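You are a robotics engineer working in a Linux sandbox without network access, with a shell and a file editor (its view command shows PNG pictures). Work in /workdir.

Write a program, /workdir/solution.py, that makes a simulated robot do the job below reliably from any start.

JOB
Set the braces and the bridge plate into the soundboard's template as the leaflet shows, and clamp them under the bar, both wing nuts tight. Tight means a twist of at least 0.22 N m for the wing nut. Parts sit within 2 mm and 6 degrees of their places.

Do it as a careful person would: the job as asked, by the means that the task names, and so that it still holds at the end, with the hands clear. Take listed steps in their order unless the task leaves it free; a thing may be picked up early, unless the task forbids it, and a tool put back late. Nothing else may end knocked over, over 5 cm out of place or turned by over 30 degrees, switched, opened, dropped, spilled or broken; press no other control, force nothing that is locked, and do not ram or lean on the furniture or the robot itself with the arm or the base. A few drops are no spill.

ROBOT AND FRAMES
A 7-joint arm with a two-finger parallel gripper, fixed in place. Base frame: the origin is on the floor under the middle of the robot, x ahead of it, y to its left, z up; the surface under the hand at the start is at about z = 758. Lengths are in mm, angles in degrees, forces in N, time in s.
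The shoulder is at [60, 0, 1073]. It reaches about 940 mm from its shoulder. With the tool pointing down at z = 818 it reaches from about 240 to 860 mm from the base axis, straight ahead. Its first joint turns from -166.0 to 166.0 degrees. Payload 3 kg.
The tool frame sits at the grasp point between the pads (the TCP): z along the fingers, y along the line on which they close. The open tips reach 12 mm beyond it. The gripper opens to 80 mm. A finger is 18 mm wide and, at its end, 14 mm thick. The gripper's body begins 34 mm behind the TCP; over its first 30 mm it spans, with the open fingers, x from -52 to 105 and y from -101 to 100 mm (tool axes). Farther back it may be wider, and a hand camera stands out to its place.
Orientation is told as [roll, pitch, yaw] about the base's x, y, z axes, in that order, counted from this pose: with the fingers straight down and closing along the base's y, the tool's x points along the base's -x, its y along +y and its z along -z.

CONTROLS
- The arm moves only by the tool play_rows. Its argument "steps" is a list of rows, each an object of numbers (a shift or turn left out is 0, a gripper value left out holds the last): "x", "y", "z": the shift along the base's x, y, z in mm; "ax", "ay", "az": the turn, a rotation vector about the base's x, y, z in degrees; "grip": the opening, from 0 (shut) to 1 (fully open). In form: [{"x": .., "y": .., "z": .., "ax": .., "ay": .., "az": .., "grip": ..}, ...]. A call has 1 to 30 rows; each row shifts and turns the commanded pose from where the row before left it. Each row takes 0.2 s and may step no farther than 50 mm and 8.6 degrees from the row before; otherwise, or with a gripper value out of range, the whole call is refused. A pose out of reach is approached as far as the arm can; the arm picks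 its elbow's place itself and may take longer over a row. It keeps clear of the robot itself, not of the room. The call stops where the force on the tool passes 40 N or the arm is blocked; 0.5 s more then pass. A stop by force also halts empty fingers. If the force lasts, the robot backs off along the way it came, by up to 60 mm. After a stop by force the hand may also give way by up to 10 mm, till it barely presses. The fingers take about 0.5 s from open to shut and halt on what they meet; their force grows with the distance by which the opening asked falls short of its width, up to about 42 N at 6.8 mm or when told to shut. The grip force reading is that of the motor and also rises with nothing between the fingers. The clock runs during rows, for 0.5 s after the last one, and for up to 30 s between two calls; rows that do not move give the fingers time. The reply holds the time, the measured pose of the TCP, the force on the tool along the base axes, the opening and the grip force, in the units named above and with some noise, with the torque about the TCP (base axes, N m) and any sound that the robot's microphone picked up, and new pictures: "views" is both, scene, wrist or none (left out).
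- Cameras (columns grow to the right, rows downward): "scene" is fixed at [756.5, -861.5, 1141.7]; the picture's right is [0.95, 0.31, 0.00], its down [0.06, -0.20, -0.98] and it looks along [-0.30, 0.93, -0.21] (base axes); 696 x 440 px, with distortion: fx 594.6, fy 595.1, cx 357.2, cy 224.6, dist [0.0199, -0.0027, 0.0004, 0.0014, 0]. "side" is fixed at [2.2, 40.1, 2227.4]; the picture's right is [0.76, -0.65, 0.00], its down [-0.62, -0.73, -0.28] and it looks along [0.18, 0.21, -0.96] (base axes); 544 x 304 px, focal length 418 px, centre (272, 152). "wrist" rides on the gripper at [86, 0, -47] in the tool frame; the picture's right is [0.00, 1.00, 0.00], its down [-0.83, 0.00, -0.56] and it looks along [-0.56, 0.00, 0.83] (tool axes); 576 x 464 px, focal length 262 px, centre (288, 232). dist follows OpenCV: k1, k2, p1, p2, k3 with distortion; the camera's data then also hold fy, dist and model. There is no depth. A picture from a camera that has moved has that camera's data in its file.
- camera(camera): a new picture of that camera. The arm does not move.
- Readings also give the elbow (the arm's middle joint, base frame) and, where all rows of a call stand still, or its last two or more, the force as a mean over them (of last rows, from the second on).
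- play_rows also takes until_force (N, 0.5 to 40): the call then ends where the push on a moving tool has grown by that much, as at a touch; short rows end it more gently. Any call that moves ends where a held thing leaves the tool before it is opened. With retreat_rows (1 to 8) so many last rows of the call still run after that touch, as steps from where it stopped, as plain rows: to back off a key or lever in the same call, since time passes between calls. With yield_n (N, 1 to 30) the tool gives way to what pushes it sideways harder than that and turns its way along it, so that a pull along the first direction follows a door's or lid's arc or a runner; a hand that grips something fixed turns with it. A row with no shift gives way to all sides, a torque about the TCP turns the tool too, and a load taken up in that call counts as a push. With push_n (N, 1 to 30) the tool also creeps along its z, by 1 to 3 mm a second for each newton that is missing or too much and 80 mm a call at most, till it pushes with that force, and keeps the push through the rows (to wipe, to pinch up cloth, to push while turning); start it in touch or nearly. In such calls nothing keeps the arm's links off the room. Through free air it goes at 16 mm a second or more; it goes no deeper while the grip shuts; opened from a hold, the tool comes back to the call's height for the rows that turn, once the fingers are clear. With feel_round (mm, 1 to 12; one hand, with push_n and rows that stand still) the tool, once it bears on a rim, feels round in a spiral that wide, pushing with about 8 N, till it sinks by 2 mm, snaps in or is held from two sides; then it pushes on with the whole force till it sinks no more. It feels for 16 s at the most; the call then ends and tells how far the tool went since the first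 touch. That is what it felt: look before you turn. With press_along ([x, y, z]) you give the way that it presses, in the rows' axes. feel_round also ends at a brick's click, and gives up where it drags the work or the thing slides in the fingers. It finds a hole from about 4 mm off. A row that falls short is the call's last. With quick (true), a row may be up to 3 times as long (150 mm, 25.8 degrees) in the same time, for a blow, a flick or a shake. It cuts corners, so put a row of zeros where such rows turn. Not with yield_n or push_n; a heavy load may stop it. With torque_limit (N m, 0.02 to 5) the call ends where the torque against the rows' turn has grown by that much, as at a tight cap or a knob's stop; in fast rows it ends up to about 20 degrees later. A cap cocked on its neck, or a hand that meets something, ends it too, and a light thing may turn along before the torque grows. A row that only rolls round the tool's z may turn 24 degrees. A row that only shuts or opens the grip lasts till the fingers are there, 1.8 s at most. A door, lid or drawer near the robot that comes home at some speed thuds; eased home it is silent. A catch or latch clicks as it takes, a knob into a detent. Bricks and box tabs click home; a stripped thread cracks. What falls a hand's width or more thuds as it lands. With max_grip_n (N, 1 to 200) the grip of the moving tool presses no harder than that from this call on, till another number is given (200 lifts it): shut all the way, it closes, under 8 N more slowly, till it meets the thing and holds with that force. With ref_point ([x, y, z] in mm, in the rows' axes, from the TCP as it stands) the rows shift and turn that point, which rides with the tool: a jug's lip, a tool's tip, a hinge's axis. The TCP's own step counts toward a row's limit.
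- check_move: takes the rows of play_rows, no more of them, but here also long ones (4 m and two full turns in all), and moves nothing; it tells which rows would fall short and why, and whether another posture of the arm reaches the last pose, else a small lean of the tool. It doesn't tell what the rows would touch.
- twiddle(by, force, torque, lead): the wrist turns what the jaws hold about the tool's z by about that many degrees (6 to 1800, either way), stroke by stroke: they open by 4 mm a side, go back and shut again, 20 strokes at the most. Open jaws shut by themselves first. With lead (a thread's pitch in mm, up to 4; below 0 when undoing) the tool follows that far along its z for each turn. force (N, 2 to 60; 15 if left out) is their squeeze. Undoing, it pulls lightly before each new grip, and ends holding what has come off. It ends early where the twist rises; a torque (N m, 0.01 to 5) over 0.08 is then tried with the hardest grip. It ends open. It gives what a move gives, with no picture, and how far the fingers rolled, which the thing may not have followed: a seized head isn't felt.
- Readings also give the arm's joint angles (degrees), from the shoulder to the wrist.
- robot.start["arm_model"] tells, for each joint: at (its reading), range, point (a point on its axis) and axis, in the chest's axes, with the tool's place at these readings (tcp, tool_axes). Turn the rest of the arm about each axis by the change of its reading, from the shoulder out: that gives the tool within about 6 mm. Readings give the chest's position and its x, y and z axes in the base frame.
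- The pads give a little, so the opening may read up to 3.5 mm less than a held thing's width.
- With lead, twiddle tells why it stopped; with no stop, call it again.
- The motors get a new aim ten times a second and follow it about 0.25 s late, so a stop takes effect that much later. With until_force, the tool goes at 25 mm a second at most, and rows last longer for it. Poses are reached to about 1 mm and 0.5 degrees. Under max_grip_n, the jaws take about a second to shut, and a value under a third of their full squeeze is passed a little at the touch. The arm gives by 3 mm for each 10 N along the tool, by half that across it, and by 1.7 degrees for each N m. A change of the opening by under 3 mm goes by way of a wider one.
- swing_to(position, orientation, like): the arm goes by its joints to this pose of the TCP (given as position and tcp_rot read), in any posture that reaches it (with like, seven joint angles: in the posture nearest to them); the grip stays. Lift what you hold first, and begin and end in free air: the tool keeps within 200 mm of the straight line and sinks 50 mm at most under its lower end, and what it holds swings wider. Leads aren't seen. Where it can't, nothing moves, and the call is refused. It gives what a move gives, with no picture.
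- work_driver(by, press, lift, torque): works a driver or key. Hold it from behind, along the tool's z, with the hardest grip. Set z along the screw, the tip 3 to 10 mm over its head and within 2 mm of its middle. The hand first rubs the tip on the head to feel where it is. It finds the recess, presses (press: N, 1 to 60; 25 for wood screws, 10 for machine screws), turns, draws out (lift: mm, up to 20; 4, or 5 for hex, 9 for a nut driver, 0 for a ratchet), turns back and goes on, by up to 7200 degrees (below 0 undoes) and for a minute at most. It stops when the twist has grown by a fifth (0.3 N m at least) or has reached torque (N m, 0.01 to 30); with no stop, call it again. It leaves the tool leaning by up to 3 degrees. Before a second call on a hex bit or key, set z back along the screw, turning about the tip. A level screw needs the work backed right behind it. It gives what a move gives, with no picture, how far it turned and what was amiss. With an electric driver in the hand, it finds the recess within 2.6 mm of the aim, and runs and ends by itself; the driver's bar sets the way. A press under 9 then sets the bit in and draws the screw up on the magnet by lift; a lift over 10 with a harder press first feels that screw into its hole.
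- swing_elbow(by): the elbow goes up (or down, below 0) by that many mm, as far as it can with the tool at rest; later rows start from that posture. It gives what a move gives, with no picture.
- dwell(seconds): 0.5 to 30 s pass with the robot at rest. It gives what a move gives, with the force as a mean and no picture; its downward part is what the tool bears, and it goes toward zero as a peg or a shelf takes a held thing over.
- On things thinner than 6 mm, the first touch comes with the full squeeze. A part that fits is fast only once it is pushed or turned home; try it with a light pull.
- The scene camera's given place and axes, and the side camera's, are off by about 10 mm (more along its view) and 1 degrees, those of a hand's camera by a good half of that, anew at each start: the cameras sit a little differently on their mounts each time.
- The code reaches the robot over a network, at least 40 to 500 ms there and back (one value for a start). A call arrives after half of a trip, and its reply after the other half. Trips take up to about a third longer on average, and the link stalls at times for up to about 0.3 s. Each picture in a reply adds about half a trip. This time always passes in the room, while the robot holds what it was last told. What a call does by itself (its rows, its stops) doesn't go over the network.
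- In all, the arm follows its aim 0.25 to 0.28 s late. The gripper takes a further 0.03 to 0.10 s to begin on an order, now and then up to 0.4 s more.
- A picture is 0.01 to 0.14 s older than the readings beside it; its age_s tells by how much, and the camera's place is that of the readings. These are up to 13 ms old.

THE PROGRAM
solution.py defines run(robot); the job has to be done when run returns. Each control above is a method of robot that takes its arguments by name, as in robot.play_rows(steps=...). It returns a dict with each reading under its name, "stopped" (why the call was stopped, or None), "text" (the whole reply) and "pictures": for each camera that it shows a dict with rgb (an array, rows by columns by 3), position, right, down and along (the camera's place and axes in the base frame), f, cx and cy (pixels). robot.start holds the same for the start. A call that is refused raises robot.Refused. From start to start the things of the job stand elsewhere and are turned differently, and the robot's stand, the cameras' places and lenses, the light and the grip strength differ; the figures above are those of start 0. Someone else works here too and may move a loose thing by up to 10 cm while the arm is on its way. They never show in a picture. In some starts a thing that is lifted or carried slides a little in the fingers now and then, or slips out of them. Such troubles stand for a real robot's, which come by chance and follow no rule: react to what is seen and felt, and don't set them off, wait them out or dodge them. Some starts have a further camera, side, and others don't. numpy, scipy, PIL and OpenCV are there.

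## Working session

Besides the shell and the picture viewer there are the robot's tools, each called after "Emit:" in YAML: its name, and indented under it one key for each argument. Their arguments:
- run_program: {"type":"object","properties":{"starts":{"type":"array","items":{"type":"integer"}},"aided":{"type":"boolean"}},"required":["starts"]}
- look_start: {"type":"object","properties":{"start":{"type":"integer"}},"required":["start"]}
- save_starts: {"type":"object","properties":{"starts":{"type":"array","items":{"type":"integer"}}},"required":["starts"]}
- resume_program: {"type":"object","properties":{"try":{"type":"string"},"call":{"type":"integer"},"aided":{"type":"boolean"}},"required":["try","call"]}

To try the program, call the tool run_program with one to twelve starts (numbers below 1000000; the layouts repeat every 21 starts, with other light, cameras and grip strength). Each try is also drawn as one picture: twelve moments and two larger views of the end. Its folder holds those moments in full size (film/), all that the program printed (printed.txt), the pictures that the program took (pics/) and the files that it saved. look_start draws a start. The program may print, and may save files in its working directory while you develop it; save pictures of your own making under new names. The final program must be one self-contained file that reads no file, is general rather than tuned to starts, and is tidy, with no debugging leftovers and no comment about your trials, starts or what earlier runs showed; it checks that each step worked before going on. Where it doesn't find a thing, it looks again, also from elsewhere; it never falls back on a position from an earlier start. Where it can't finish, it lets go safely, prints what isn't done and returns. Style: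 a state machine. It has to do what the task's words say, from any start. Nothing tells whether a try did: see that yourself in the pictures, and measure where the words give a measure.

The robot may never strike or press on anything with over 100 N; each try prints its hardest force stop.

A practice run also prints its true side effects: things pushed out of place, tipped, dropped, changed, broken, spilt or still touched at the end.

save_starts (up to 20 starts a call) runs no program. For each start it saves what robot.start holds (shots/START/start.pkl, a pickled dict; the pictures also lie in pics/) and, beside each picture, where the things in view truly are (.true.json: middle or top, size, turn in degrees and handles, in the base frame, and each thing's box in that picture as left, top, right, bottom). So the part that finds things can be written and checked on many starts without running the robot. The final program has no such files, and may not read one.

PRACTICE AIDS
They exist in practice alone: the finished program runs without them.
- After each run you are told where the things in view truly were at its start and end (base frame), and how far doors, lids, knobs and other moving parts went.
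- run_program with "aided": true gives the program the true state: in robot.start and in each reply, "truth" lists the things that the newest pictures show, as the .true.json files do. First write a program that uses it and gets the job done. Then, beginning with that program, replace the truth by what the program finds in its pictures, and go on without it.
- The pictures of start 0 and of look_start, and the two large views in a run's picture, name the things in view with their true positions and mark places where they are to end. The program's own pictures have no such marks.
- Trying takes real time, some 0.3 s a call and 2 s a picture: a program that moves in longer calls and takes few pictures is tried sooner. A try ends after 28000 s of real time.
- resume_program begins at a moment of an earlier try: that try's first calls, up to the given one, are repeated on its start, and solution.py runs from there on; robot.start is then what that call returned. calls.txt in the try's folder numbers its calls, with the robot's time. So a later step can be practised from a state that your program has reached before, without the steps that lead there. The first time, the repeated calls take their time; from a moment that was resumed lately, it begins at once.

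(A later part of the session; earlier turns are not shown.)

```bash
cd /workdir && cat dev/src/30_fit.py dev/src/35_trace.py
```

```text
# ---------------------------------------------------------------------------- fitting parts

def outline(thing, eye):
    """Points on a thing's silhouette and on the rim of its upper faces, in its own frame.

    Each comes with its tangent, an inward vector and whether it lies on that rim.
    """
    eye = apply(inv(thing.pose), eye)
    samples = []
    for solid in thing.kind.solids:
        facing = np.array([(eye - face[0]) @ n > 0 for face, n in zip(solid.faces, solid.normals)])
        upper = facing & (solid.normals @ thing.pose[2, :3] > 0.7)
        for first, second, left, right in solid.edges:
            rim = upper[left] != upper[right]
            if rim or facing[left] != facing[right]:
                a, b = solid.corners[[first, second]]
                count = int(max(np.sqrt(norm(b - a)), norm(b - a) / 12))
                face = left if (upper if rim else facing)[left] else right
                inward = solid.faces[face].mean(0) - (a + b) / 2
                samples += [(a + (b - a) * (k + 1) / (count + 1), (b - a) / norm(b - a), inward, rim)
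                            for k in range(count)]
    return [np.array(column) for column in zip(*samples)]


def four_sides(kind, points, tangents):
    """Masks that sort the points of an outline into the two ends and the two flanks."""
    end = np.abs(points[:, 0]) > kind.length / 2 - 1
    if kind is PLATE:
        end |= np.abs(tangents[:, 1]) > 0.5
    return [end & (points[:, 0] > 0), end & (points[:, 0] < 0),
            ~end & (points[:, 1] > 0), ~end & (points[:, 1] <= 0)]


Match = namedtuple('Match', 'points tangents rim normals pixels strength')


def match_outline(thing, view, reach):
    """Looks for a thing's outline in a view."""
    points, tangents, inward, rim = outline(thing, view.eye)
    turn = thing.pose[:3, :3].T
    places = apply(thing.pose, points)
    pixels, normals = image_normals(view, places, tangents @ turn, inward @ turn)
    in_slot = np.all(np.abs(places - (0, 0, SLOT_FLOOR)) < (170, 120, 2.5), axis=1)
    seen = sample(view.open_area, pixels) & ~in_slot
    if len(thing.kind.solids) > 1:
        seen &= rim | ~sample(view.silhouette(thing.corners), pixels - 2 * normals)
    return Match(points[seen], tangents[seen], rim[seen], normals[seen],
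                 *find_edges(view, pixels[seen], normals[seen], reach))


def fit(thing, views, slack, reaches=(3, 2, 1.5)):
    """Moves a thing onto its edges in some views, and tells how well they bear it out (0 to 1).

    The slack is the likely error of its shift and turn, along its own axes.
    """
    def misfit(x):
        place = thing.pose @ motion(x * slack)
        return np.concatenate([
            np.sum((view.project(apply(place, match.points)) - match.pixels) * match.normals, axis=1)
            for view, match in zip(views, matches)])

    x = np.zeros(6)
    for reach in reaches:
        moved = Thing(thing.kind, thing.pose @ motion(x * slack))
        matches = [match_outline(moved, view, reach) for view in views]
        points, tangents, rim, _, _, strength = map(np.concatenate, zip(*matches))
        weight = (strength > 4) * np.where(rim, 1, 0.5)
        if np.count_nonzero(weight) < 6:
            return thing, 0.0
        x = least_squares(lambda x: np.r_[misfit(x) * weight, 0.3 * x], x,
                          loss='cauchy', f_scale=0.5, max_nfev=12).x
    borne = (weight > 0) & (np.abs(misfit(x)) < 0.9)
    shares = [max((borne[group].sum() + 0.5) / (group.sum() + 1)
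                  for group in (side, side & rim, side & ~rim) if group.sum() >= side.sum() / 3)
              for side in four_sides(thing.kind, points, tangents)]
    return Thing(thing.kind, thing.pose @ motion(x * slack)), float(np.prod(shares) ** 0.5)


def fit_held(thing, view, odds):
    """Fits a part between the pads. It has slid if that suits the view better by some odds."""
    still = fit(thing, [view], (0.2, 0.5, 0.2, 0.3, 0.2, 0.3), (3, 1.5))
    slid = fit(thing, [view], (0 if thing.kind is CLAMP else 3, 0.5, 3, 0.5, 4, 0.5), (12, 6, 3, 1.5))
    return slid if slid[1] > odds * still[1] else (thing, still[1])


def near_views(views, point):
    """The views that show a point best."""
    on_board = point[2] >= BOARD_TOP
    showing = [view for view in views
               if view.shows(point[None], view.open_area & (on_board | ~view.fixture))[0]]
    return sorted(showing, key=lambda view: norm((view.eye - point) * (1.5, 1.5, 1)))[:3]


def tint_at(views, points):
    """The median tint of some points."""
    values = [sample(view.tint, view.project(points))[view.shows(points)] for view in views]
    values = np.concatenate([np.zeros((0, 2)), *values])
    return np.median(values, axis=0) if len(values) else np.full(2, np.nan)


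def core(thing):
    """Points well inside a thing, solid by solid."""
    return [np.concatenate([corners.mean(0) + share * (corners - corners.mean(0))
                            for share in (0.3, 0.6)]) for corners in thing.corners]


def filling(thing, views):
    """The share of a thing's emptiest solid that is seen to cover the bench."""
    shares = []
    for points in core(thing):
        seen = sum(view.shows(points).sum() for view in views)
        covered = sum(view.shows(points, view.open_area & ~view.bare).sum() for view in views)
        shares.append(covered / max(seen, 1))
    return min(shares)


def has_colour(thing, views):
    """Whether a thing shows the colour of its kind, and its mark at the right end."""
    red, blue = tint_at(views, core(thing)[0])
    ranges = {'spruce': (0.05, 0.42, -0.32, 0.15), 'brown': (0.3, 0.62, -0.3, 0.05),
              'red': (0.62, 1.5, -0.3, 0.2)}[thing.kind.colour]
    if not (ranges[0] < red < ranges[1] and ranges[2] < blue < ranges[3]):
        return False
    if thing.kind.mark:
        red, blue = tint_at(views, core(thing)[1])
        return red > 0.55 if thing.kind.mark == 'red' else blue > 0.25
    return True


# ---------------------------------------------------------------------------- the bench

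MAP_ORIGIN, MAP_SHAPE = np.array([-720.0, -340.0]), (760, 1440)
ON_FLAT = (4, 4, 0, 0, 0, 4)


def on_map(view, image, z):
    """Lays an image onto the map, whose cells are 1 mm wide, at a height."""
    homography = view.lens @ (inv(view.camera) @ pose(*MAP_ORIGIN, z))[:3, [0, 1, 3]]
    blend = cv2.INTER_NEAREST if image.dtype == np.uint8 else cv2.INTER_LINEAR
    return cv2.warpPerspective(image, homography, MAP_SHAPE[::-1], flags=cv2.WARP_INVERSE_MAP | blend)


def carve(views, z):
    """Maps of where the views show room, and where matter, at a height."""
    free, filled = np.zeros((2, *MAP_SHAPE), bool)
    for view in views:
        labels = np.where(view.bare, 1, 2 * ~view.fixture) * view.open_area
        cells = on_map(view, labels.astype(np.uint8), z)
        free |= cells == 1
        filled |= cells == 2
    return free, filled & ~free


def footprint(point_sets, grow=0):
    """The map of the convex hulls of some sets of points."""
    mask = np.zeros(MAP_SHAPE, np.uint8)
    for points in point_sets:
        hull = cv2.convexHull(np.round((points[:, :2] - MAP_ORIGIN) * 8).astype(np.int32))
        cv2.fillConvexPoly(mask, hull, 1, shift=3)
    return grown(mask, grow)


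def find_leaflet(free):
    """The leaflet stands behind the board, where a straight edge of its width hides the bench."""
    border = np.array([(x, 0) for x in np.linspace(-200, 200, 21)] +
                      [(x, y) for x in (-210, 210) for y in (8, 16, 24, 32)], float)
    inward = np.where(border[:, 1:] == 0, (0, 1), -np.sign(border) * (1, 0))
    room = cv2.GaussianBlur(free.astype(np.float32), (0, 0), 2)
    places = lattice((-200, 200), (140, 330), (0, 0), 2)[:, None, :2] - MAP_ORIGIN
    best = []
    for yaw in range(-25, 26):
        turn = pose(yaw=yaw)[:2, :2].T
        inner, outer = (sample(room, places + (border + side * inward) @ turn) for side in (3, -3))
        score = np.mean(outer - inner, axis=1)
        best.append((score.max(), yaw, *(places[score.argmax(), 0] + MAP_ORIGIN)))
    score, yaw, x, y = max(best)
    if score < 0.3:
        raise Trouble('the leaflet is not seen')
    return pose(x, y, 0, yaw)


def blob_directions(blob):
    """The directions of a blob's long straight borders."""
    contour = max(cv2.findContours(blob, cv2.RETR_EXTERNAL, cv2.CHAIN_APPROX_NONE)[0], key=len)
    box = cv2.boxPoints(cv2.minAreaRect(contour))
    corners = cv2.approxPolyDP(contour, 2.5, True)[:, 0]
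    sides = sorted(np.roll(corners, -1, 0) - corners, key=norm, reverse=True)
    directions = [bearing(max(box[1] - box[0], box[2] - box[1], key=norm))]
    for side in sides:
        if norm(side) > 25 and all(abs(wrap(2 * (bearing(side) - d))) > 8 for d in directions):
            directions.append(bearing(side))
    return directions[:4]


def guesses(kind, blob, free, origin):
    """Poses in which a kind of part would fill a blob of the map."""
    merit = blob.astype(np.float32) - 2 * free
    centre = np.array(blob.shape[::-1]) / 2
    length, width = (REST.length, PLATE.width) if kind is PLATE else (kind.length, kind.width)
    places = []
    for yaw in blob_directions(blob):
        turn = cv2.getRotationMatrix2D(tuple(centre), yaw, 1)
        level = cv2.warpAffine(merit, turn, blob.shape[::-1])
        means = cv2.blur(cv2.GaussianBlur(level, (0, 0), 2.5), (length | 1, width | 1),
                         borderType=cv2.BORDER_CONSTANT)
        _, best, _, peak = cv2.minMaxLoc(means)
        if best > 0.0:
            x, y = origin + cv2.invertAffineTransform(turn) @ (*peak, 1)
            flips = (0, 180) if kind.mark or kind is PLATE else (0,)
            heights = (REST.height, 0) if kind is PLATE else (0,)
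            places += [pose(x, y, z, yaw + flip) for flip in flips for z in heights]
    return places


def find_nuts(views, region, floor):
    """A wing nut's flanks mirror the bench, so it is found by the grey ring round its hole."""
    ring = np.zeros((13, 13), np.uint8)
    ring[tuple(np.round(circle(6, 6) + 6).astype(int).T)] = 1
    total, weight = np.zeros((2, *MAP_SHAPE), np.float32)
    rows, columns = np.ogrid[:MAP_SHAPE[0], :MAP_SHAPE[1]]
    for view in views:
        x, y = view.eye[:2] - MAP_ORIGIN
        steep = (view.eye[2] ** 2 / (view.eye[2] ** 2 + (columns - x) ** 2 + (rows - y) ** 2)) ** 2
        light = cv2.blur(on_map(view, view.log_rgb[..., 0], floor + HUB_HEIGHT), (2, 2))
        seen = on_map(view, grown(view.open_area, -8).astype(np.uint8), floor + HUB_HEIGHT) * steep
        total += seen * np.clip(cv2.erode(light, ring) - light, 0, 0.6)
        weight += seen
    merit = cv2.GaussianBlur(total / (weight + 0.2), (0, 0), 1) * grown(region, -7)
    peaks = np.argwhere((merit > 0.06) & (merit == cv2.dilate(merit, np.ones((15, 15)))))
    found = []
    for row, column in sorted(peaks, key=lambda peak: -merit[tuple(peak)])[:25]:
        centre = pose(*(MAP_ORIGIN + (column, row)), floor + HUB_HEIGHT)
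        near = near_views(views, centre[:3, 3])
        hub, round_about = (tint_at(near, apply(centre, at_height(circle(radius, 12), z)))
                            for radius, z in ((6, 0), (17, -HUB_HEIGHT)))
        if 0.04 < hub[0] < 0.25 and 0.02 < hub[1] < 0.3 and np.abs(round_about).max() < 0.06:
            nuts = [Thing(NUT, centre @ pose(z=-HUB_HEIGHT, yaw=yaw)) for yaw in range(0, 180, 6)]
            shown = np.array([wing_contrast(nut, near) for nut in nuts])
            nut = fit(nuts[shown.argmax()], near, (2, 2, 0, 0, 0, 4), (2, 1.5))[0]
            found.append((nut, min(1.0, 4 * np.sqrt(merit[row, column] * (shown.max() - np.median(shown))))))
    return found


def wing_contrast(nut, views):
    """How much the upper edges of both wings stand out from what lies beside them."""
    edge = np.array([(11, 0, 15), (13, 0, 18), (15, 0, 20), (16.5, 0, 20), (18, 0, 19.5)])
    contrasts = []
    for side in (-1, 1):
        points = [apply(nut.pose, edge * (side, 1, 1) + (0, y, 0)) for y in (0, -4, 4)]
        values = [[sample(view.log_rgb[..., 0], view.project(line)) for line in points] for view in views]
        on, left, right = np.moveaxis(values, 1, 0)
        contrasts.append(np.mean(np.clip(np.abs(on - (left + right) / 2), 0, 0.5)))
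    return np.sqrt(np.prod(contrasts))


def find_things(views, wanted, region):
    """Finds parts of the wanted kinds (a list, with repeats) within a region of the map."""
    free, filled = carve(views, 3)
    filled = cv2.morphologyEx((filled & region).astype(np.uint8), cv2.MORPH_OPEN, np.ones((2, 2)))
    count, labels, stats, _ = cv2.connectedComponentsWithStats(grown(filled, 1).astype(np.uint8))
    found = find_nuts(views, region, 0) if NUT in wanted else []
    for i in range(1, count):
        left, top, width, height, area = stats[i]
        size = int(np.hypot(width, height)) + 24
        corner = np.array([left + (width - size) // 2, top + (height - size) // 2])
        shift = np.c_[np.eye(2), -corner]
        blob, room = (cv2.warpAffine(mask.astype(np.uint8), shift, (size, size))
                      for mask in (labels == i, free))
        for kind in dict.fromkeys(wanted):
            if kind is NUT or area < 0.15 * kind.length * kind.width or size < 0.8 * kind.length:
                continue
            things = [Thing(kind, place) for place in guesses(kind, blob, room, MAP_ORIGIN + corner)]
            for thing in things:
                near = near_views(views, thing.pose[:3, 3])
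                if near and filling(thing, near) > 0.5 and has_colour(thing, near):
                    found.append(fit(thing, near, ON_FLAT))
    ranked = []
    for thing, support in found:
        cells = footprint(thing.corners, 3)
        blob_area = stats[np.setdiff1d(labels[cells], 0), 4].sum()
        ranked.append((support * np.clip(1.5 * cells.sum() / (blob_area + 1), 0.5, 1), thing))
    things, taken = [], np.zeros(MAP_SHAPE, bool)
    for score, thing in sorted(ranked, key=lambda pair: -pair[0]):
        cells = footprint(thing.corners)
        needed = wanted.count(thing.kind) > sum(other.kind is thing.kind for other in things)
        if score > 0.3 and needed and taken[cells].mean() < 0.2:
            things.append(thing)
            taken |= cells
    return things


# ---------------------------------------------------------------------------- a strayed part

EDGE_BINS = 12
ANYHOW = (2, 2, 2, 3, 2, 3)
# Poses tried, their spreads in mm, the blur in pixels, and how many are kept.
SEARCH_ROUNDS = [(30000, (2, 5, 10, 20), 3, 100), (6000, (1, 2, 5), 2, 20), (3000, (0.5, 1), 1.5, 6)]


def edge_distances(view):
    """Distances to the nearest edge, as one picture for each direction, one below the other."""
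    smooth = cv2.GaussianBlur(view.lab * np.float32((1, 2, 2)), (0, 0), 0.8)
    across, down = (cv2.Sobel(smooth, cv2.CV_32F, *order) for order in ((1, 0), (0, 1)))
    channel = (across ** 2 + down ** 2).argmax(2)[..., None]
    across, down = (np.take_along_axis(slope, channel, 2)[..., 0] for slope in (across, down))
    edges = cv2.Canny(across.astype(np.int16), down.astype(np.int16), 10, 20, L2gradient=True) > 0
    direction = np.degrees(np.arctan2(across, -down))
    askew = [np.abs(wrap(2 * direction - 360 * k / EDGE_BINS)) > 36 for k in range(EDGE_BINS)]
    return np.concatenate([cv2.distanceTransform(np.uint8(~edges | mask), cv2.DIST_L2, 5) for mask in askew])


def settle(kind, places, terrain):
    """The poses in which a part would rest on the terrain at some places (x, y, yaw)."""
    along = np.linspace(3 - kind.length / 2, kind.length / 2 - 3, max(kind.length // 6, 9))
    axes = np.c_[np.cos(np.radians(places[:, 2])), np.sin(np.radians(places[:, 2]))]
    ground = sample(terrain, places[:, None, :2] + along[:, None] * axes[:, None] - MAP_ORIGIN)
    slopes = np.linspace(-1, 1, 21) * np.abs(np.linspace(-1, 1, 21)) * min(0.6, 40 / kind.length)
    heights = np.array([(ground - slope * along).max(1) + abs(slope) for slope in slopes])
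    pitch = -np.degrees(np.arctan(slopes[heights.argmin(0)]))
    poses = np.tile(np.eye(4), (len(places), 1, 1))
    poses[:, :3, :3] = Rotation.from_euler('yz', np.c_[pitch, places[:, 2]], degrees=True).as_matrix()
    poses[:, :3, 3] = np.c_[places[:, :2], heights.min(0)]
    return poses


def edge_merit(kind, poses, views, distances, blur):
    """How near the rim of a part's top comes to edges in the views, for many poses."""
    points, tangents, _, _ = outline(Thing(kind, np.eye(4)), (0, 0, 1e4))
    sides = [np.flatnonzero(side) for side in four_sides(kind, points, tangents)]
    shares = []
    for side in (side[::len(side) // 6 + 1] for side in sides):
        rim, ahead = (np.swapaxes(poses[:, :3, :3] @ local.T + poses[:, :3, 3:], 1, 2)
                      for local in (points[side], points[side] + tangents[side]))
        near, seen = 0.1, 1
        for view, distance in zip(views, distances):
            pixels = view.project(rim)
            shown = sample(view.open_area, pixels)
            right, down = np.moveaxis(view.project(ahead) - pixels, -1, 0)
            pixels[..., 1] += np.round(np.arctan2(down, right) / np.pi * EDGE_BINS) % EDGE_BINS * len(view.rgb)
            near += np.sum(shown / (1 + (sample(distance, pixels) / blur) ** 2), axis=1)
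            seen += shown.sum(1)
        shares.append(near / seen)
    return np.sqrt(shares[0] * shares[1]) * shares[2] * shares[3]


def trace(kind, trail, views, terrain):
    """Searches round a trail of poses for a part at rest. Returns it and its support."""
    chance = np.random.default_rng(0)
    terrain = cv2.dilate(terrain, np.ones((7, 7)))
    distances = [edge_distances(view) for view in views]
    step = np.array([1, 1, 115 / kind.length])
    found = []
    for posture in postures(kind):
        places = np.array([(*place[:2, 3], bearing(place[:3, 0]) + flip) for place in trail
                           for flip in ((0, 180) if posture.toppled_from else (0,))])
        for count, spreads, blur, keep in SEARCH_ROUNDS:
            scatter = chance.normal(size=(count, 3)) * chance.choice(spreads, (count, 1))
            places = chance.choice(places, count) + scatter * step
            poses = settle(posture, places, terrain)
            order = np.argsort(-edge_merit(posture, poses, views, distances, blur))
            distinct = np.unique(np.round(places[order] / (6 * step)), axis=0, return_index=True)[1]
            best = order[np.sort(distinct)[:keep]]
            places, poses = places[best], poses[best]
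        found += [fit(Thing(posture, place), views, ANYHOW, (5, 3, 2, 1.5)) for place in poses]
    thing, support = max(found, key=lambda pair: pair[1])
    if thing.kind.mark:
        ways = [thing, Thing(kind, thing.pose @ pose(yaw=180))]
        thing = max(ways, key=lambda way: mark_strength(way, views))
    return thing, support


def mark_strength(thing, views):
    """How strongly a cross brace shows the colour of its mark at the mark's place."""
    pixels = [sample(view.log_rgb, view.project(core(thing)[1])) for view in views]
    red, green, blue = np.concatenate(pixels).mean(0)
    return red - green if thing.kind.mark == 'red' else blue - red
```

```bash
cd /workdir && cat dev/src/40_plan.py dev/src/50_arm.py; cat dev/tail_log.py dev/lg.sh dev/build.py
```

```text
# ---------------------------------------------------------------------------- planning

WORK_AREA = (620.0, 350.0)
CLUTTER_HEIGHT = 30.0
MAX_STRETCH = 708.0
MAX_WRIST_TURN = 140.0
RELEASE_SLACK = 2.5
# The gripper's body, the box on its one side, the camera on its other, and the wrist.
BODY_POINTS = np.concatenate([
    *(lattice((-x, x), (-y, y), (z, z), 8)
      for x, y, z in ((19, 96, -34), (23, 102, -43), (27, 102, -65), (32, 102, -100))),
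    lattice((-53, -28), (-19, 19), (-84, -43), 9),
    *(lattice((x, x), (-19, 19), (z, z), 8) for x, z in (
        (40, -78), (55, -70), (68, -60), (78, -53), (88, -46), (98, -56), (108, -68), (92, -86))),
    *(at_height(circle(58, 12), z) for z in (-110, -180, -260))])


@cache
def finger_points(gap):
    """Points on the tips and the outer faces of the fingers."""
    points = []
    for z, inner, outer, half in FINGER_LEVELS[:3]:
        points.append(lattice((-half, half), (gap / 2 + inner, gap / 2 + outer), (z, z), 2.5))
    points.append(lattice((-10, 10), (gap / 2 + 2, gap / 2 + 22), (-16, -16), 4))
    points = np.concatenate(points)
    return np.r_[points, points * (1, -1, 1)]


def within_reach(tool, shoulder):
    return (stretch(tool, shoulder) < MAX_STRETCH and norm((tool[:3, 3] - shoulder)[:2]) > 230
            and abs(wrist_turn(tool, shoulder)) < MAX_WRIST_TURN)


def strain(tool, shoulder):
    """A cost for poses near the limits of the arm."""
    return (max(stretch(tool, shoulder) - 660, 0) / 6 +
            max(abs(wrist_turn(tool, shoulder)) - 110, 0) / 10)


class Bench:
    """What is known to stand where."""

    def __init__(self, views):
        free = carve(views, 0)[0]
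        wall, front = np.argmax(free.sum(0) > 60), np.argmax(free.sum(1) > 200)
        right, back = (WORK_AREA - MAP_ORIGIN).astype(int)
        leaflet = find_leaflet(free)
        self.surface = np.zeros(MAP_SHAPE, bool)
        self.surface[front + 3:, wall + 3:] = True
        stand = apply(leaflet, lattice((-212, 212), (0, 200), (0, 0), 500))
        self.surface &= ~footprint([FIXTURE[0].corners, stand], 2)
        self.region = self.surface.copy()
        self.region[back:] = self.region[:, right:] = False
        self.fixed = np.zeros(MAP_SHAPE, np.float32)
        self.fixed[:, :wall] = 2000
        for depth in range(0, 140, 3):
            step = apply(leaflet, lattice((-214, 214), (depth, 200), (0, 0), 500))
            self.fixed[footprint([step])] = (depth + 3) / LEAFLET_SLOPE
        for solid in FIXTURE:
            self.fixed[footprint([solid.corners])] = solid.corners[:, 2].max()
        for polygon, height in ((TEMPLATE, TEMPLATE_TOP), (SOUND_HOLE, BOARD_TOP)):
            cv2.fillPoly(self.fixed, [np.round(polygon - MAP_ORIGIN).astype(np.int32)], height)
        self.loose, self.seated, self.rests = [], [], []
        self.clutter = np.zeros(MAP_SHAPE, bool)

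    def update(self, views, wanted):
        """Replaces the loose things by those that the views show."""
        self.loose = find_things(views, wanted, self.region)
        for thing in self.loose:
            if thing.kind is PLATE and thing.pose[2, 3] > REST.height / 2:
                self.rests = [Thing(REST, raised(thing.pose, -REST.height))]
        known = footprint([c for thing in self.loose + self.rests for c in thing.corners], 9)
        self.clutter = grown(grown(carve(views, 3)[1] & self.surface & ~known, -2), 3)

    def add(self, thing):
        self.loose.append(thing)
        self.clutter &= ~footprint(thing.corners, 16)

    def leads(self):
        """Trails for a part that is missing: through unknown things, and all over the board."""
        count, _, stats, centres = cv2.connectedComponentsWithStats(np.uint8(self.clutter & self.region))
        yaws = range(0, 180, 10)
        trails = [[pose(*centres[i] + MAP_ORIGIN, 0, yaw) for yaw in yaws]
                  for i in range(1, count) if stats[i, 4] > 150]
        return trails + [[pose(*point, yaw) for point in lattice((x, x + 100), (y, y + 120), (24, 24), 25)
                          for yaw in yaws] for x in (-230, -110, 10, 130) for y in (-130, 10)]

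    def floor(self, thing):
        """The map of where a thing may be slid to."""
        level = self.surface if thing.pose[2, 3] < 5 else self.fixed == TEMPLATE_TOP
        return level | footprint(thing.corners, 4)

    def terrain(self, without=None):
        """The heights of all that is known."""
        heights = self.fixed.copy()
        for thing in self.loose + self.seated + self.rests:
            for solid, corners in zip(thing.kind.solids, thing.corners) if thing is not without else ():
                cells = footprint([corners])
                places = at_height(np.argwhere(cells)[:, ::-1] + MAP_ORIGIN, 0)
                tops = [(apply(thing.pose, face[0]) - places) @ normal / normal[2] for face, normal
                        in zip(solid.faces, solid.normals @ thing.pose[:3, :3].T) if normal[2] > 0.5]
                heights[cells] = np.maximum(heights[cells], np.min(tops, axis=0))
        return heights

    def room(self, without=None):
        return Room(np.maximum(self.terrain(without), np.float32(CLUTTER_HEIGHT) * self.clutter))


class Room:
    """A height map for keeping the hand clear."""

    def __init__(self, heights):
        self.heights, self.padded = heights, {}

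    def headroom(self, points, margin):
        """How high the lowest of some points is above what lies within a margin of it."""
        if margin not in self.padded:
            kernel = cv2.getStructuringElement(cv2.MORPH_ELLIPSE, (2 * margin + 1,) * 2)
            self.padded[margin] = cv2.dilate(self.heights, kernel)
        return np.min(points[:, 2] - sample(self.padded[margin], points[:, :2] - MAP_ORIGIN))

    def admits(self, tool, fingers, margin):
        return (self.headroom(apply(tool, fingers), margin) > 0.3 and
                self.headroom(apply(tool, BODY_POINTS), margin + 2) > 2)


def wrist_turn(tool, shoulder):
    """How far the wrist is turned from the middle of its range."""
    return wrap(heading_and_lean(tool)[0] - bearing(tool[:3, 3] - shoulder) - 45)


def stretch(tool, shoulder):
    """The least distance from the shoulder to the wrist at which the arm holds this pose."""
    offset = tool[:3, 3] - 207 * tool[:3, 2] - shoulder
    along = offset @ tool[:3, 2]
    return float(np.hypot(along, np.sqrt(max(offset @ offset - along ** 2, 0)) - 88))


def drawn_in(tool, shoulder, room=None):
    """A pose for looking, moved toward the robot until it is within reach and clear."""
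    for _ in range(30):
        if stretch(tool, shoulder) < MAX_STRETCH - 3 and (
                room is None or room.admits(tool, finger_points(FULL_GAP), 10)):
            break
        back = (shoulder - tool[:3, 3])[:2]
        tool = pose(*back / norm(back) * 10, 3) @ tool
    return tool


def line(start, goal, pace=45.0):
    """A straight path with at most that many mm from pose to pose."""
    step = step_between(start, goal)
    count = int(max(norm(step[:3]) / pace, norm(step[3:]) / 8)) + 1
    return [stepped(start, step * k / count) for k in range(1, count + 1)]


def screw(start, axis, angle, sink, pace):
    """A clockwise turn about a vertical axis, with at most that many degrees from pose to pose."""
    count = int(np.ceil(abs(angle) / pace))
    return [pose(*axis, -sink * k / count, -angle * k / count) @ pose(*-axis) @ start
            for k in range(1, count + 1)]


def arc(start, goal, shoulder, inward=0.0, pace=45.0):
    """A path that swings round the shoulder and keeps the wrist within its range."""
    def polar(tool):
        offset = tool[:3, 3] - shoulder
        return np.r_[norm(offset[:2]), bearing(offset), offset[2], wrist_turn(tool, shoulder),
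                     heading_and_lean(tool)[1]]

    def cartesian(share):
        radius, azimuth, z, turn, *lean = first + share * change
        radius -= inward * np.sin(np.pi * share)
        place = shoulder + apply(pose(z=z, yaw=azimuth), (radius, 0, 0))
        return stepped(hand_pose(*place, azimuth + turn + 45), np.r_[0, 0, 0, lean])

    first, change = polar(start), polar(goal) - polar(start)
    change[1] = wrap(change[1])
    sweep = np.radians(change[1]) * max(first[0], first[0] + change[0])
    length = norm([abs(change[0]) + np.pi * inward, sweep, change[2]])
    turn = np.hypot(change[1] + change[3], norm(change[4:]))
    count = int(max(length, 6 * turn) / pace) + 1
    return [cartesian(k / count) for k in range(1, count + 1)]


def plan_route(start, goal, room, shoulder, points, pace):
    """The lowest clear way up, across and down for some points of the tool frame."""
    low, high = sorted((start[2, 3], goal[2, 3]))
    options = product((0, 12, 25, 40, 60, 90, 130, 180, 240), (0, 60, 130, 200))
    for lift, inward in sorted(options, key=lambda option: option[0] + option[1] / 2):
        ends = [raised(end, max(min(high, 80) + lift - end[2, 3], 0)) for end in (start, goal)]
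        fine = arc(*ends, shoulder, inward, 12)
        margin = [min(10, 1 + min(k, len(fine) - 1 - k)) for k in range(len(fine))]
        if all(norm((tool[:3, 3] - shoulder)[:2]) > 220 and room.headroom(apply(tool, points), m) > 7
               for tool, m in zip(fine, margin)):
            return (line(start, ends[0], pace) + [ends[0]] + arc(*ends, shoulder, inward, pace) +
                    [ends[1]] + line(ends[1], goal, pace))
    raise Trouble('no clear way is found')


def way_round_board(start, stud):
    """Places over the level bench by which a nut gets to a stud; a fall does least harm there."""
    side = np.sign(stud[0])
    if norm(start, np.inf) < 225 and abs(start[1]) < 142:
        return []
    front = [(x, -185) for x in side * np.array([-265, 0, 265]) if side * x > side * start[0]]
    return np.array([*front * bool(side * start[0] < 225 and (start[1] < 142 or side * start[0] < 0)),
                     (side * 265, 0)])


def last_stretch(trail, end):
    """The poses of a trail that led up to a pose on it. A fall is noticed about that late."""
    distances = np.array([norm(step_between(place, end)) for place in trail])
    return [place for place, distance in zip(trail[:distances.argmin()], distances) if distance < 110] + [end]


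@dataclass
class Grasp:
    """The tool's pose in the part's frame, the opening to come with, and where the part goes."""
    hold: np.ndarray
    gap: float
    seat: np.ndarray
    cost: float


@cache
def holds(kind):
    """Ways to grip a part by its flanks, the best first, with their costs."""
    offsets, tips, skews = (0,), (2,), (0,)
    if kind is NUT:
        skews = (0, -14, 14, -28, 28)
    elif kind is PLATE:
        offsets = (0, -8, 8)
    else:
        limit = 45 if kind is CLAMP else kind.length / 2 - 12
        offsets, tips = np.arange(-(limit // 5), limit // 5 + 1) * 5, (5.5, 10.5)
    ways = []
    for x, tip, skew, way, pitch in product(offsets, tips, skews, (1, -1), range(-40, 41, 8)):
        slant = abs(np.sin(np.radians(pitch)))
        depth = min(kind.top(x - 5), kind.top(x + 5)) - tip - 0.5 * PAD_HALF_WIDTH * slant
        if depth < 2.8 or kind.mark and abs(x - NOTCH_X) < 12:
            continue
        landmarks = [-way * kind.length / 2] + [MARK_X] * bool(kind.mark)
        unseen = kind is not CLAMP and not any(0 < way * (x - mark) < 85 for mark in landmarks)
        cost = (abs(x) * (0.3 if kind is CLAMP else 0.06) + abs(pitch) / 4 + abs(skew) / 7 +
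                max(8 - depth, 0) + 6 * unseen)
        tips_pose = hand_pose(x, 0, tip + PAD_HALF_WIDTH * slant, 90 - 90 * way + skew, pitch)
        ways.append((tips_pose @ pose(z=-TIP), cost))
    return sorted(ways, key=lambda pair: pair[1])


def plan_grasp(thing, seats, room, shoulder, limit=np.inf):
    """The best grasp under a cost that suits both where a part lies and one of its seats."""
    kind, best = thing.kind, None
    margins = {5: 0, 3: 2, 2: 6, 1: 14}
    closed = finger_points(kind.width + 2 * RELEASE_SLACK)
    opened = {margin: finger_points(kind.width + 2 * margin + 2) for margin in margins}
    for hold, cost in holds(kind):
        if cost >= limit:
            break
        tool = thing.pose @ hold
        if not (room.admits(tool, opened[1], 1) and within_reach(tool, shoulder)):
            continue
        margin = next(m for m in margins if room.admits(tool, opened[m], m))
        for seat in seats:
            there = raised(seat @ hold, 2 if kind is PLATE else 0)
            spare = next((m for m in margins if room.admits(there, closed, m)), None)
            if spare and within_reach(there, shoulder):
                total = (cost + margins[margin] + margins[spare] / 2 +
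                         strain(tool, shoulder) + strain(there, shoulder))
                if total < limit:
                    best, limit = Grasp(hold, kind.width + 2 * margin + 2, seat, total), total
    return best


@dataclass
class Slide:
    """A way to slide a part: the fingers press on its top, or they rake it along from one side.

    It holds the tool's first pose and the directions to go in, both in the part's frame. A rake
    goes some way (the play) before the part has turned to it (by the skew) and moves along.
    """
    hold: np.ndarray
    gap: float
    angles: tuple
    play: float = 0.0
    skew: float = 0.0


@cache
def rakes(kind):
    """Ways to push low on a part's flank with the sides of both fingers, the best first."""
    gap = float(np.clip(kind.length - 46, 4, 70))
    ways = []
    for x, side, skew, way, lean in product(
            (0, -gap / 3, gap / 3), (90, -90), (0, -12, 12, -24, 24), (1, -1), range(0, 33, 8)):
        play = 5 + (gap / 2 + 14 + abs(x)) * abs(np.tan(np.radians(skew)))
        behind = kind.width / 2 + play + (kind.height - 2) * np.tan(np.radians(lean))
        tool = (pose(yaw=skew) @ pose(x, yaw=side) @ hand_pose(-behind, 0, 2.5, 90 - 90 * way, way * lean) @
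                pose(way * PAD_HALF_WIDTH, 0, -TIP))
        ways.append((abs(x) / 4 + lean + abs(skew), Slide(tool, gap, (side + skew,), play, skew)))
    return [slide for _, slide in sorted(ways, key=lambda way: way[0])]


@cache
def presses(kind):
    """Ways to press on a part with the fingertips, the best first.

    A tall part tips over unless it goes mostly along its length.
    """
    angles = tuple(angle for angle in np.arange(28) * 90 / 7
                   if kind is NUT or abs(np.sin(np.radians(angle))) <= 0.9 * kind.width / kind.height)
    if kind is NUT:
        return [Slide(hand_pose(0, 0, kind.height, heading, pitch) @ pose(z=-TIP), 22, angles)
                for pitch in (0, -8, 8) for heading in (90, -90)]
    flat = max(kind.length / 2 - taper(kind.length) - 10, 0)
    leans = [(0, 0), *((pitch, 0) for pitch in (-10, 10, -20, 20, -30, 30)),
             *((0, roll) for roll in (-8, 8, -16, 16))]
    ways = []
    for x, y, heading, (pitch, roll) in product({0, -flat, flat}, (0, -4, 4, -8, 8), range(0, 360, 30), leans):
        if not (y and (pitch or roll)):
            lowest = pose(8 * np.sign(pitch), 12 * np.sign(roll), -TIP)
            tool = hand_pose(x, y, kind.height, heading, pitch, roll) @ lowest
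            ways.append((abs(x) / 20 + abs(y) / 2 + abs(pitch) / 2 + abs(roll), Slide(tool, 0, angles)))
    return [slide for _, slide in sorted(ways, key=lambda way: way[0])]


def plan_slide(thing, room, floor, shoulder, merit):
    """A short slide over the floor (a map) to a place that has some merit, or None.

    Returns the slide, the tool's shift and the part's new pose.
    """
    def shift(angle, distance):
        return pose(*apply(pose(yaw=bearing(thing.pose[:3, 0]) + angle), (distance, 0, 0)))

    def admitted(slide, angle=0, distance=0):
        tools = (shift(angle, d) @ thing.pose @ slide.hold for d in np.arange(distance, -10, -10).clip(0))
        return all(within_reach(tool, shoulder) and room.admits(tool, finger_points(slide.gap), 3)
                   for tool in tools)

    square = [slide for slide in rakes(thing.kind) if not slide.skew]
    for slides in (square, rakes(thing.kind), presses(thing.kind)):
        slides = [slide for slide in slides if admitted(slide)]
        ways = {(angle, slide.skew) for slide in slides for angle in slide.angles}
        for distance in range(15, 140, 10):
            found = []
            for angle, skew in sorted(ways):
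                moved = Thing(thing.kind, shift(angle, distance) @ thing.pose @ pose(yaw=skew))
                points = moved.underside
                if (room.headroom(points, min(distance // 10, 3)) < -1.5 or
                        not sample(floor, points[:, :2] - MAP_ORIGIN).all()):
                    ways.remove((angle, skew))
                    continue
                slide = next((slide for slide in slides if angle in slide.angles and
                              admitted(slide, angle, distance + slide.play)), None)
                value = slide and merit(moved)
                if value:
                    found.append((value, slide, shift(angle, distance + slide.play), moved.pose))
            if found:
                return max(found, key=lambda way: way[0])[1:]
    return None


# ---------------------------------------------------------------------------- the arm

class Arm:
    """Moves the tool to poses in the board frame and takes pictures."""

    def __init__(self, robot):
        self.robot = robot
        self.reading = robot.start
        self.board, self.mount = np.eye(4), NOMINAL_MOUNT
        self.bias = np.zeros(6)
        self.first_view = self.view_of(robot.start)
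        self.aim = self.tool
        model = robot.start['arm_model']
        self.shoulder_in_base = np.add(robot.start['chest position'], model['point'][0])

    def read_pose(self):
        return hand_pose(*self.reading['position'], *self.reading['tcp_rot'][::-1])

    @property
    def tool(self):
        """The measured pose of the tool, in agreement with the camera's poses."""
        return inv(self.board) @ stepped(self.read_pose(), self.bias)

    @property
    def shoulder(self):
        return apply(inv(self.board), self.shoulder_in_base)

    @property
    def gap(self):
        return self.reading['finger_gap']

    @property
    def force(self):
        """The force on the tool in the board's axes."""
        return self.board[:3, :3].T @ self.reading.get('mean force', self.reading['contact_force'])

    def adopt(self, board, mount):
        self.aim = inv(board) @ self.board @ self.aim
        self.board, self.mount = board, mount

    def view_of(self, reply):
        view = View(reply['pictures']['wrist'], self.gap, self.board, self.mount)
        self.bias = step_between(self.read_pose(), view.tool_in_base)
        return view

    def look(self):
        """Lets the arm come to rest and takes a picture."""
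        self.play([self.aim], views='wrist')
        return self.view_of(self.reading)

    def rows(self, path, gaps=None):
        rows = []
        for i, (start, end) in enumerate(zip([self.aim, *path], path)):
            step = step_between(self.board @ start, self.board @ end)
            rows.append(dict(zip(('x', 'y', 'z', 'ax', 'ay', 'az'), map(float, step))))
            if gaps is not None and i < len(gaps) and gaps[i] is not None:
                rows[-1]['grip'] = float(np.clip(gaps[i] / FULL_GAP, 0, 1))
        return rows

    def play(self, path, gaps=None, **options):
        """Goes through poses, one in each row. Returns why it stopped early, or None."""
        rows = self.rows(path, gaps)
        for first in range(0, len(rows), 30):
            self.reading = self.robot.play_rows(steps=rows[first:first + 30], **options)
            stopped = self.reading['stopped']
            if stopped:
                self.aim = self.tool
                if 'left the tool' in stopped:
                    raise Trouble('the part has left the hand')
                return stopped
        self.aim = self.tool if 'push_n' in options else path[-1]
        return None

    def follow(self, path, gaps=None, **options):
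        stopped = self.play(path, gaps, **options)
        if stopped:
            raise Trouble(f'the arm was stopped ({stopped})')

    def set_gap(self, gap):
        self.follow([self.aim], [gap])

    def rise(self, height):
        self.follow(line(self.aim, raised(self.aim, height), 15))

    def correct(self, goal, tolerance):
        """Makes up for the error with which the free arm has come to rest at a goal."""
        for bound in tolerance * np.array([1, 2, 3]):
            error = step_between(self.tool, goal)
            if norm(error[:3]) < bound and norm(error[3:]) < bound / 2:
                return
            self.aim = self.tool
            if self.play([*line(self.aim, goal, 3), goal], until_force=5):
                return

    def lower(self, z, force, pace=1.5):
        """Goes straight down to a height. Tells whether it touched something on the way."""
        goal = raised(self.aim, z - self.tool[2, 3])
        return self.play(line(self.aim, goal, pace), until_force=force) is not None

    def press(self, path, force, **options):
        """Goes through poses while pushing straight down. Returns why it stopped early, or None."""
        return self.play(path, push_n=force, press_along=[0, 0, -1], **options)

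    def twist(self):
        """The torque against a clockwise turn, as a mean of some readings."""
        torques = []
        for _ in range(3):
            self.follow([self.aim])
            torques.append(self.reading['torque'][2])
        return np.mean(torques)



import pickle,time,sys,inspect
np.set_printoptions(precision=2,suppress=True,linewidth=250)
_LOG=open('log.txt','w'); _FITS=[]; _SHOTS=[]; _J={}
def _log(*a): print(*a,file=_LOG,flush=True)
def _who():
    return '/'.join(f.function for f in inspect.stack(0)[2:7][::-1] if f.function not in('run','_play','_fit','follow','<module>','_state','<listcomp>'))
_fit0=fit
def _fit(thing,views,slack,*a,**k):
    out=_fit0(thing,views,slack,*a,**k); who=_who()
    if 'find_' not in who and 'trace' not in who:
        _log('   fit',who,thing.kind.name[:12],step_between(np.eye(4),inv(thing.pose)@out[0].pose),round(out[1],2),'pics',[v.index for v in views])
        _FITS.append((who,thing.kind.name+'~'*bool(thing.kind.toppled_from),thing.pose.copy(),out[0].pose.copy(),out[1],[v.index for v in views]))
    return out
fit=_fit
_trace0=trace
def trace(kind,trail,views,terrain):
    th,s=_trace0(kind,trail,views,terrain); j=_J['job']
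    _log('   trace',kind.name[:12],'from',trail[0][:3,3],'to',trail[-1][:3,3],round(bearing(trail[-1][:3,0])),'->',th.pose[:3,3],Rotation.from_matrix(th.pose[:3,:3]).as_euler('xyz',degrees=True),'LYING'*bool(th.kind.toppled_from),round(s,2),'pics',[v.index for v in views])
    _FITS.append(('trace',kind.name+'~'*bool(th.kind.toppled_from),trail[-1],th.pose.copy(),s,[v.index for v in views],trail,[(x.kind.name,x.pose.copy()) for x in j.bench.loose+j.bench.seated]))
    return th,s
_view0=Arm.view_of
def _view(self,reply):
    v=_view0(self,reply); v.index=len(_SHOTS)
    shot=dict(reply['pictures']['wrist']); shot['rgb']=cv2.imencode('.png',np.ascontiguousarray(shot['rgb']))[1]
    _SHOTS.append((shot,self.gap,_J.get('state'))); return v
Arm.view_of=_view
_play0=Arm.play
def _play(self,path,gaps=None,**o):
    try: st=_play0(self,path,gaps,**o)
    except Exception as e:
        _log('   EXC',_who(),e,'at',self.tool[:3,3],'gap',self.gap,'t',self.reading['clock'],self.reading['stopped']); raise
    if st or (set(o)-{'views'}):
        j=_J['job']; ref=j.grasp.seat@j.hold if j.hold is not None and j.grasp and _J['state'] in('seat','start_nut') else path[-1]
        _log('   play',_who(),{k:v for k,v in o.items()},(st or '').split(';')[0].replace('the force on the tool changed by as much as was asked','TOUCH')[8:90],step_between(ref,self.tool),'F',self.force,'T',self.reading['torque'],'gap',self.gap)
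    if 'sound' in self.reading['text']: _log('   SOUND',[l for l in self.reading['text'].split('\n') if 'sound' in l])
    return st
Arm.play=_play
def _wrap_state(name):
    f=getattr(Job,name)
    def _state(self):
        _J['state']=name; _J['job']=self; t=time.process_time()
        _log(name,self.steps[0][0].name if self.steps else '','t',self.arm.reading['clock'],'pic',len(_SHOTS))
        try: nxt=f(self)
        except Exception as e: _log('  TROUBLE',e); raise
        finally:
            pickle.dump(dict(shots=_SHOTS,fits=_FITS,board=self.arm.board,mount=self.arm.mount,shoulder=self.arm.shoulder),open('log.pkl','wb'))
        if name=='survey':
            _log('   loose',[(x.kind.name[:6],*np.round(x.pose[:3,3]).astype(int).tolist(),round(bearing(x.pose[:3,0]))) for x in self.bench.loose],'cpu',round(time.process_time()-t))
            _FITS.append(('bench',[(x.kind.name,x.pose.copy()) for x in self.bench.loose],[(x.kind.name,x.pose.copy()) for x in self.bench.seated],[k.name for k,_ in self.steps],len(_SHOTS)))
        if name=='choose' and nxt in(self.take,self.slide_clear):
            g=self.grasp; _log('   part',self.part.pose[:3,3],round(bearing(self.part.pose[:3,0])),'grasp',g and (g.hold[:3,3],round(heading_and_lean(g.hold)[0]),heading_and_lean(g.hold)[1][:2],g.gap,round(g.cost,1)),'slide',nxt==self.slide_clear and (self.slide[0].play,self.slide[0].skew,heading_and_lean(self.slide[0].hold)[1][:2],self.slide[1][:2,3]),'cpu',round(time.process_time()-t))
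        return nxt
    _state.__name__=name; setattr(Job,name,_state)
for _n in ('find_board calibrate survey choose slide_clear take carry seat check_seated start_nut run_nut_down recover finish inspect stand_up search set_aside').split():
    if hasattr(Job,_n): _wrap_state(_n)
#!/bin/bash
# compact log: lg.sh RUNPREFIX
grep -v -E "^(choose|carry|check_seated)|correct|take/lower|loose|torque_limit': 0.2}  " $(ls -d /workdir/runs/$1* | head -1)/log.txt | sed -e "s/{'until_force': \([0-9]\)}//; s/[a-z_]*\/line_up\/regard_held\/fit_held/line/; s/take\/regard_held\/fit_held/lift/; s/ T \[.*gap/ gap/; s/np.float64//; s/array//g; s/it sank and bears again, or is held from two sides/SANK/; s/{'push_n': 8, 'feel_round': [0-9]}/feel/; s/slide False cpu [0-9]*//; s/  */ /g" | cut -c1-170
import glob,sys
src=''.join(open(f).read() for f in sorted(glob.glob('/workdir/dev/src/*.py')))
open('/workdir/dev/sol.py','w').write(src)
for t in sys.argv[1:]: src+='\n'+open(f'/workdir/dev/tail_{t}.py').read()
open('/workdir/solution.py','w').write(src)
```

```bash
cd /workdir && python3 dev/build.py log && python3 -c "import ast;ast.parse(open('solution.py').read())" && echo ok
```

```text
ok
```

Emit:
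run_program:
  starts: [1,3]

```text
start 1: the program ran to its end; ended at 1039 s after 582 calls; force stops 1, the hardest at 40 N; side effects: none; picture: runs/019_start1/film.png
truly, at the start (base frame, mm): red-marked cross brace middle [273.0, 600.0, 748.0], turned 52.0 degrees; blue-marked cross brace middle [130.0, 540.0, 748.0], turned -133.0 degrees; wide shoulder brace middle [121.0, 602.0, 748.0], turned -129.0 degrees; long tone bar middle [163.0, 776.0, 748.0], turned 137.0 degrees; short tone bar middle [552.0, 115.0, 748.0], turned 53.0 degrees; finger brace middle [519.0, 136.0, 746.0], turned 66.0 degrees; finger brace middle [606.0, -13.0, 746.0], turned 64.0 degrees; finger brace middle [670.0, 135.0, 746.0], turned 0.0 degrees; finger brace middle [659.0, 17.0, 746.0], turned 94.0 degrees; flat neck graft middle [584.0, 62.0, 744.0], turned -106.0 degrees; bridge plate middle [795.0, 252.0, 756.0], turned 8.0 degrees; clamp bar middle [262.0, 284.0, 749.0], turned 140.0 degrees; wing nut middle [771.0, 76.0, 750.0], turned 143.0 degrees; wing nut middle [645.0, -42.0, 750.0], turned -83.0 degrees
truly, at the end (base frame, mm): red-marked cross brace middle [410.0, 373.0, 768.0], turned 0.0 degrees; blue-marked cross brace middle [441.0, 403.0, 768.0], turned -90.0 degrees; wide shoulder brace middle [517.0, 296.0, 768.0], turned 45.0 degrees; long tone bar middle [363.0, 459.0, 768.0], turned 60.0 degrees; short tone bar middle [326.0, 467.0, 768.0], turned 63.0 degrees; finger brace middle [380.0, 342.0, 767.0], turned 90.0 degrees; finger brace middle [341.0, 342.0, 767.0], turned 90.0 degrees; finger brace middle [471.0, 432.0, 767.0], turned 0.0 degrees; finger brace middle [471.0, 472.0, 767.0], turned 180.0 degrees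; flat neck graft middle [537.0, 277.0, 765.0], turned -135.0 degrees; bridge plate middle [394.0, 419.0, 763.0], turned -45.0 degrees; clamp bar middle [428.0, 386.0, 785.0], turned 135.0 degrees; wing nut middle [285.0, 528.0, 804.0], turned -63.0 degrees; wing nut middle [571.0, 243.0, 804.0], turned -76.0 degrees; leaflet middle [578.0, 650.0, 873.0], turned -41.0 degrees
carry: the part has left the hand
The clamp bar is not found.

start 3: the program ran to its end; ended at 1045 s after 597 calls; force stops 0; side effects: none; picture: runs/019_start3/film.png
truly, at the start (base frame, mm): red-marked cross brace middle [192.0, 593.0, 748.0], turned 43.0 degrees; blue-marked cross brace middle [185.0, 660.0, 748.0], turned 51.0 degrees; wide shoulder brace middle [166.0, 721.0, 748.0], turned 33.0 degrees; long tone bar middle [138.0, 816.0, 748.0], turned 45.0 degrees; short tone bar middle [556.0, 190.0, 748.0], turned 47.0 degrees; finger brace middle [468.0, 105.0, 746.0], turned 104.0 degrees; finger brace middle [576.0, 32.0, 746.0], turned -154.0 degrees; finger brace middle [607.0, 121.0, 746.0], turned -155.0 degrees; finger brace middle [751.0, 102.0, 746.0], turned 154.0 degrees; flat neck graft middle [531.0, 217.0, 744.0], turned -127.0 degrees; bridge plate middle [691.0, 193.0, 756.0], turned 41.0 degrees; clamp bar middle [286.0, 314.0, 749.0], turned -43.0 degrees; wing nut middle [732.0, 410.0, 750.0], turned 38.0 degrees; wing nut middle [819.0, 241.0, 750.0], turned -17.0 degrees
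truly, at the end (base frame, mm): red-marked cross brace middle [411.0, 443.0, 768.0], turned 0.0 degrees; blue-marked cross brace middle [441.0, 473.0, 768.0], turned -90.0 degrees; wide shoulder brace middle [517.0, 366.0, 768.0], turned 45.0 degrees; long tone bar middle [362.0, 529.0, 768.0], turned 60.0 degrees; short tone bar middle [326.0, 538.0, 768.0], turned 63.0 degrees; finger brace middle [380.0, 412.0, 767.0], turned 90.0 degrees; finger brace middle [471.0, 543.0, 767.0], turned -180.0 degrees; finger brace middle [472.0, 503.0, 767.0], turned -180.0 degrees; finger brace middle [340.0, 413.0, 767.0], turned -90.0 degrees; flat neck graft middle [536.0, 347.0, 765.0], turned -135.0 degrees; bridge plate middle [393.0, 490.0, 763.0], turned -45.0 degrees; clamp bar middle [428.0, 455.0, 785.0], turned -45.0 degrees; wing nut middle [285.0, 599.0, 804.0], turned 136.0 degrees; wing nut middle [571.0, 313.0, 804.0], turned 109.0 degrees
The clamp bar is not found.
```

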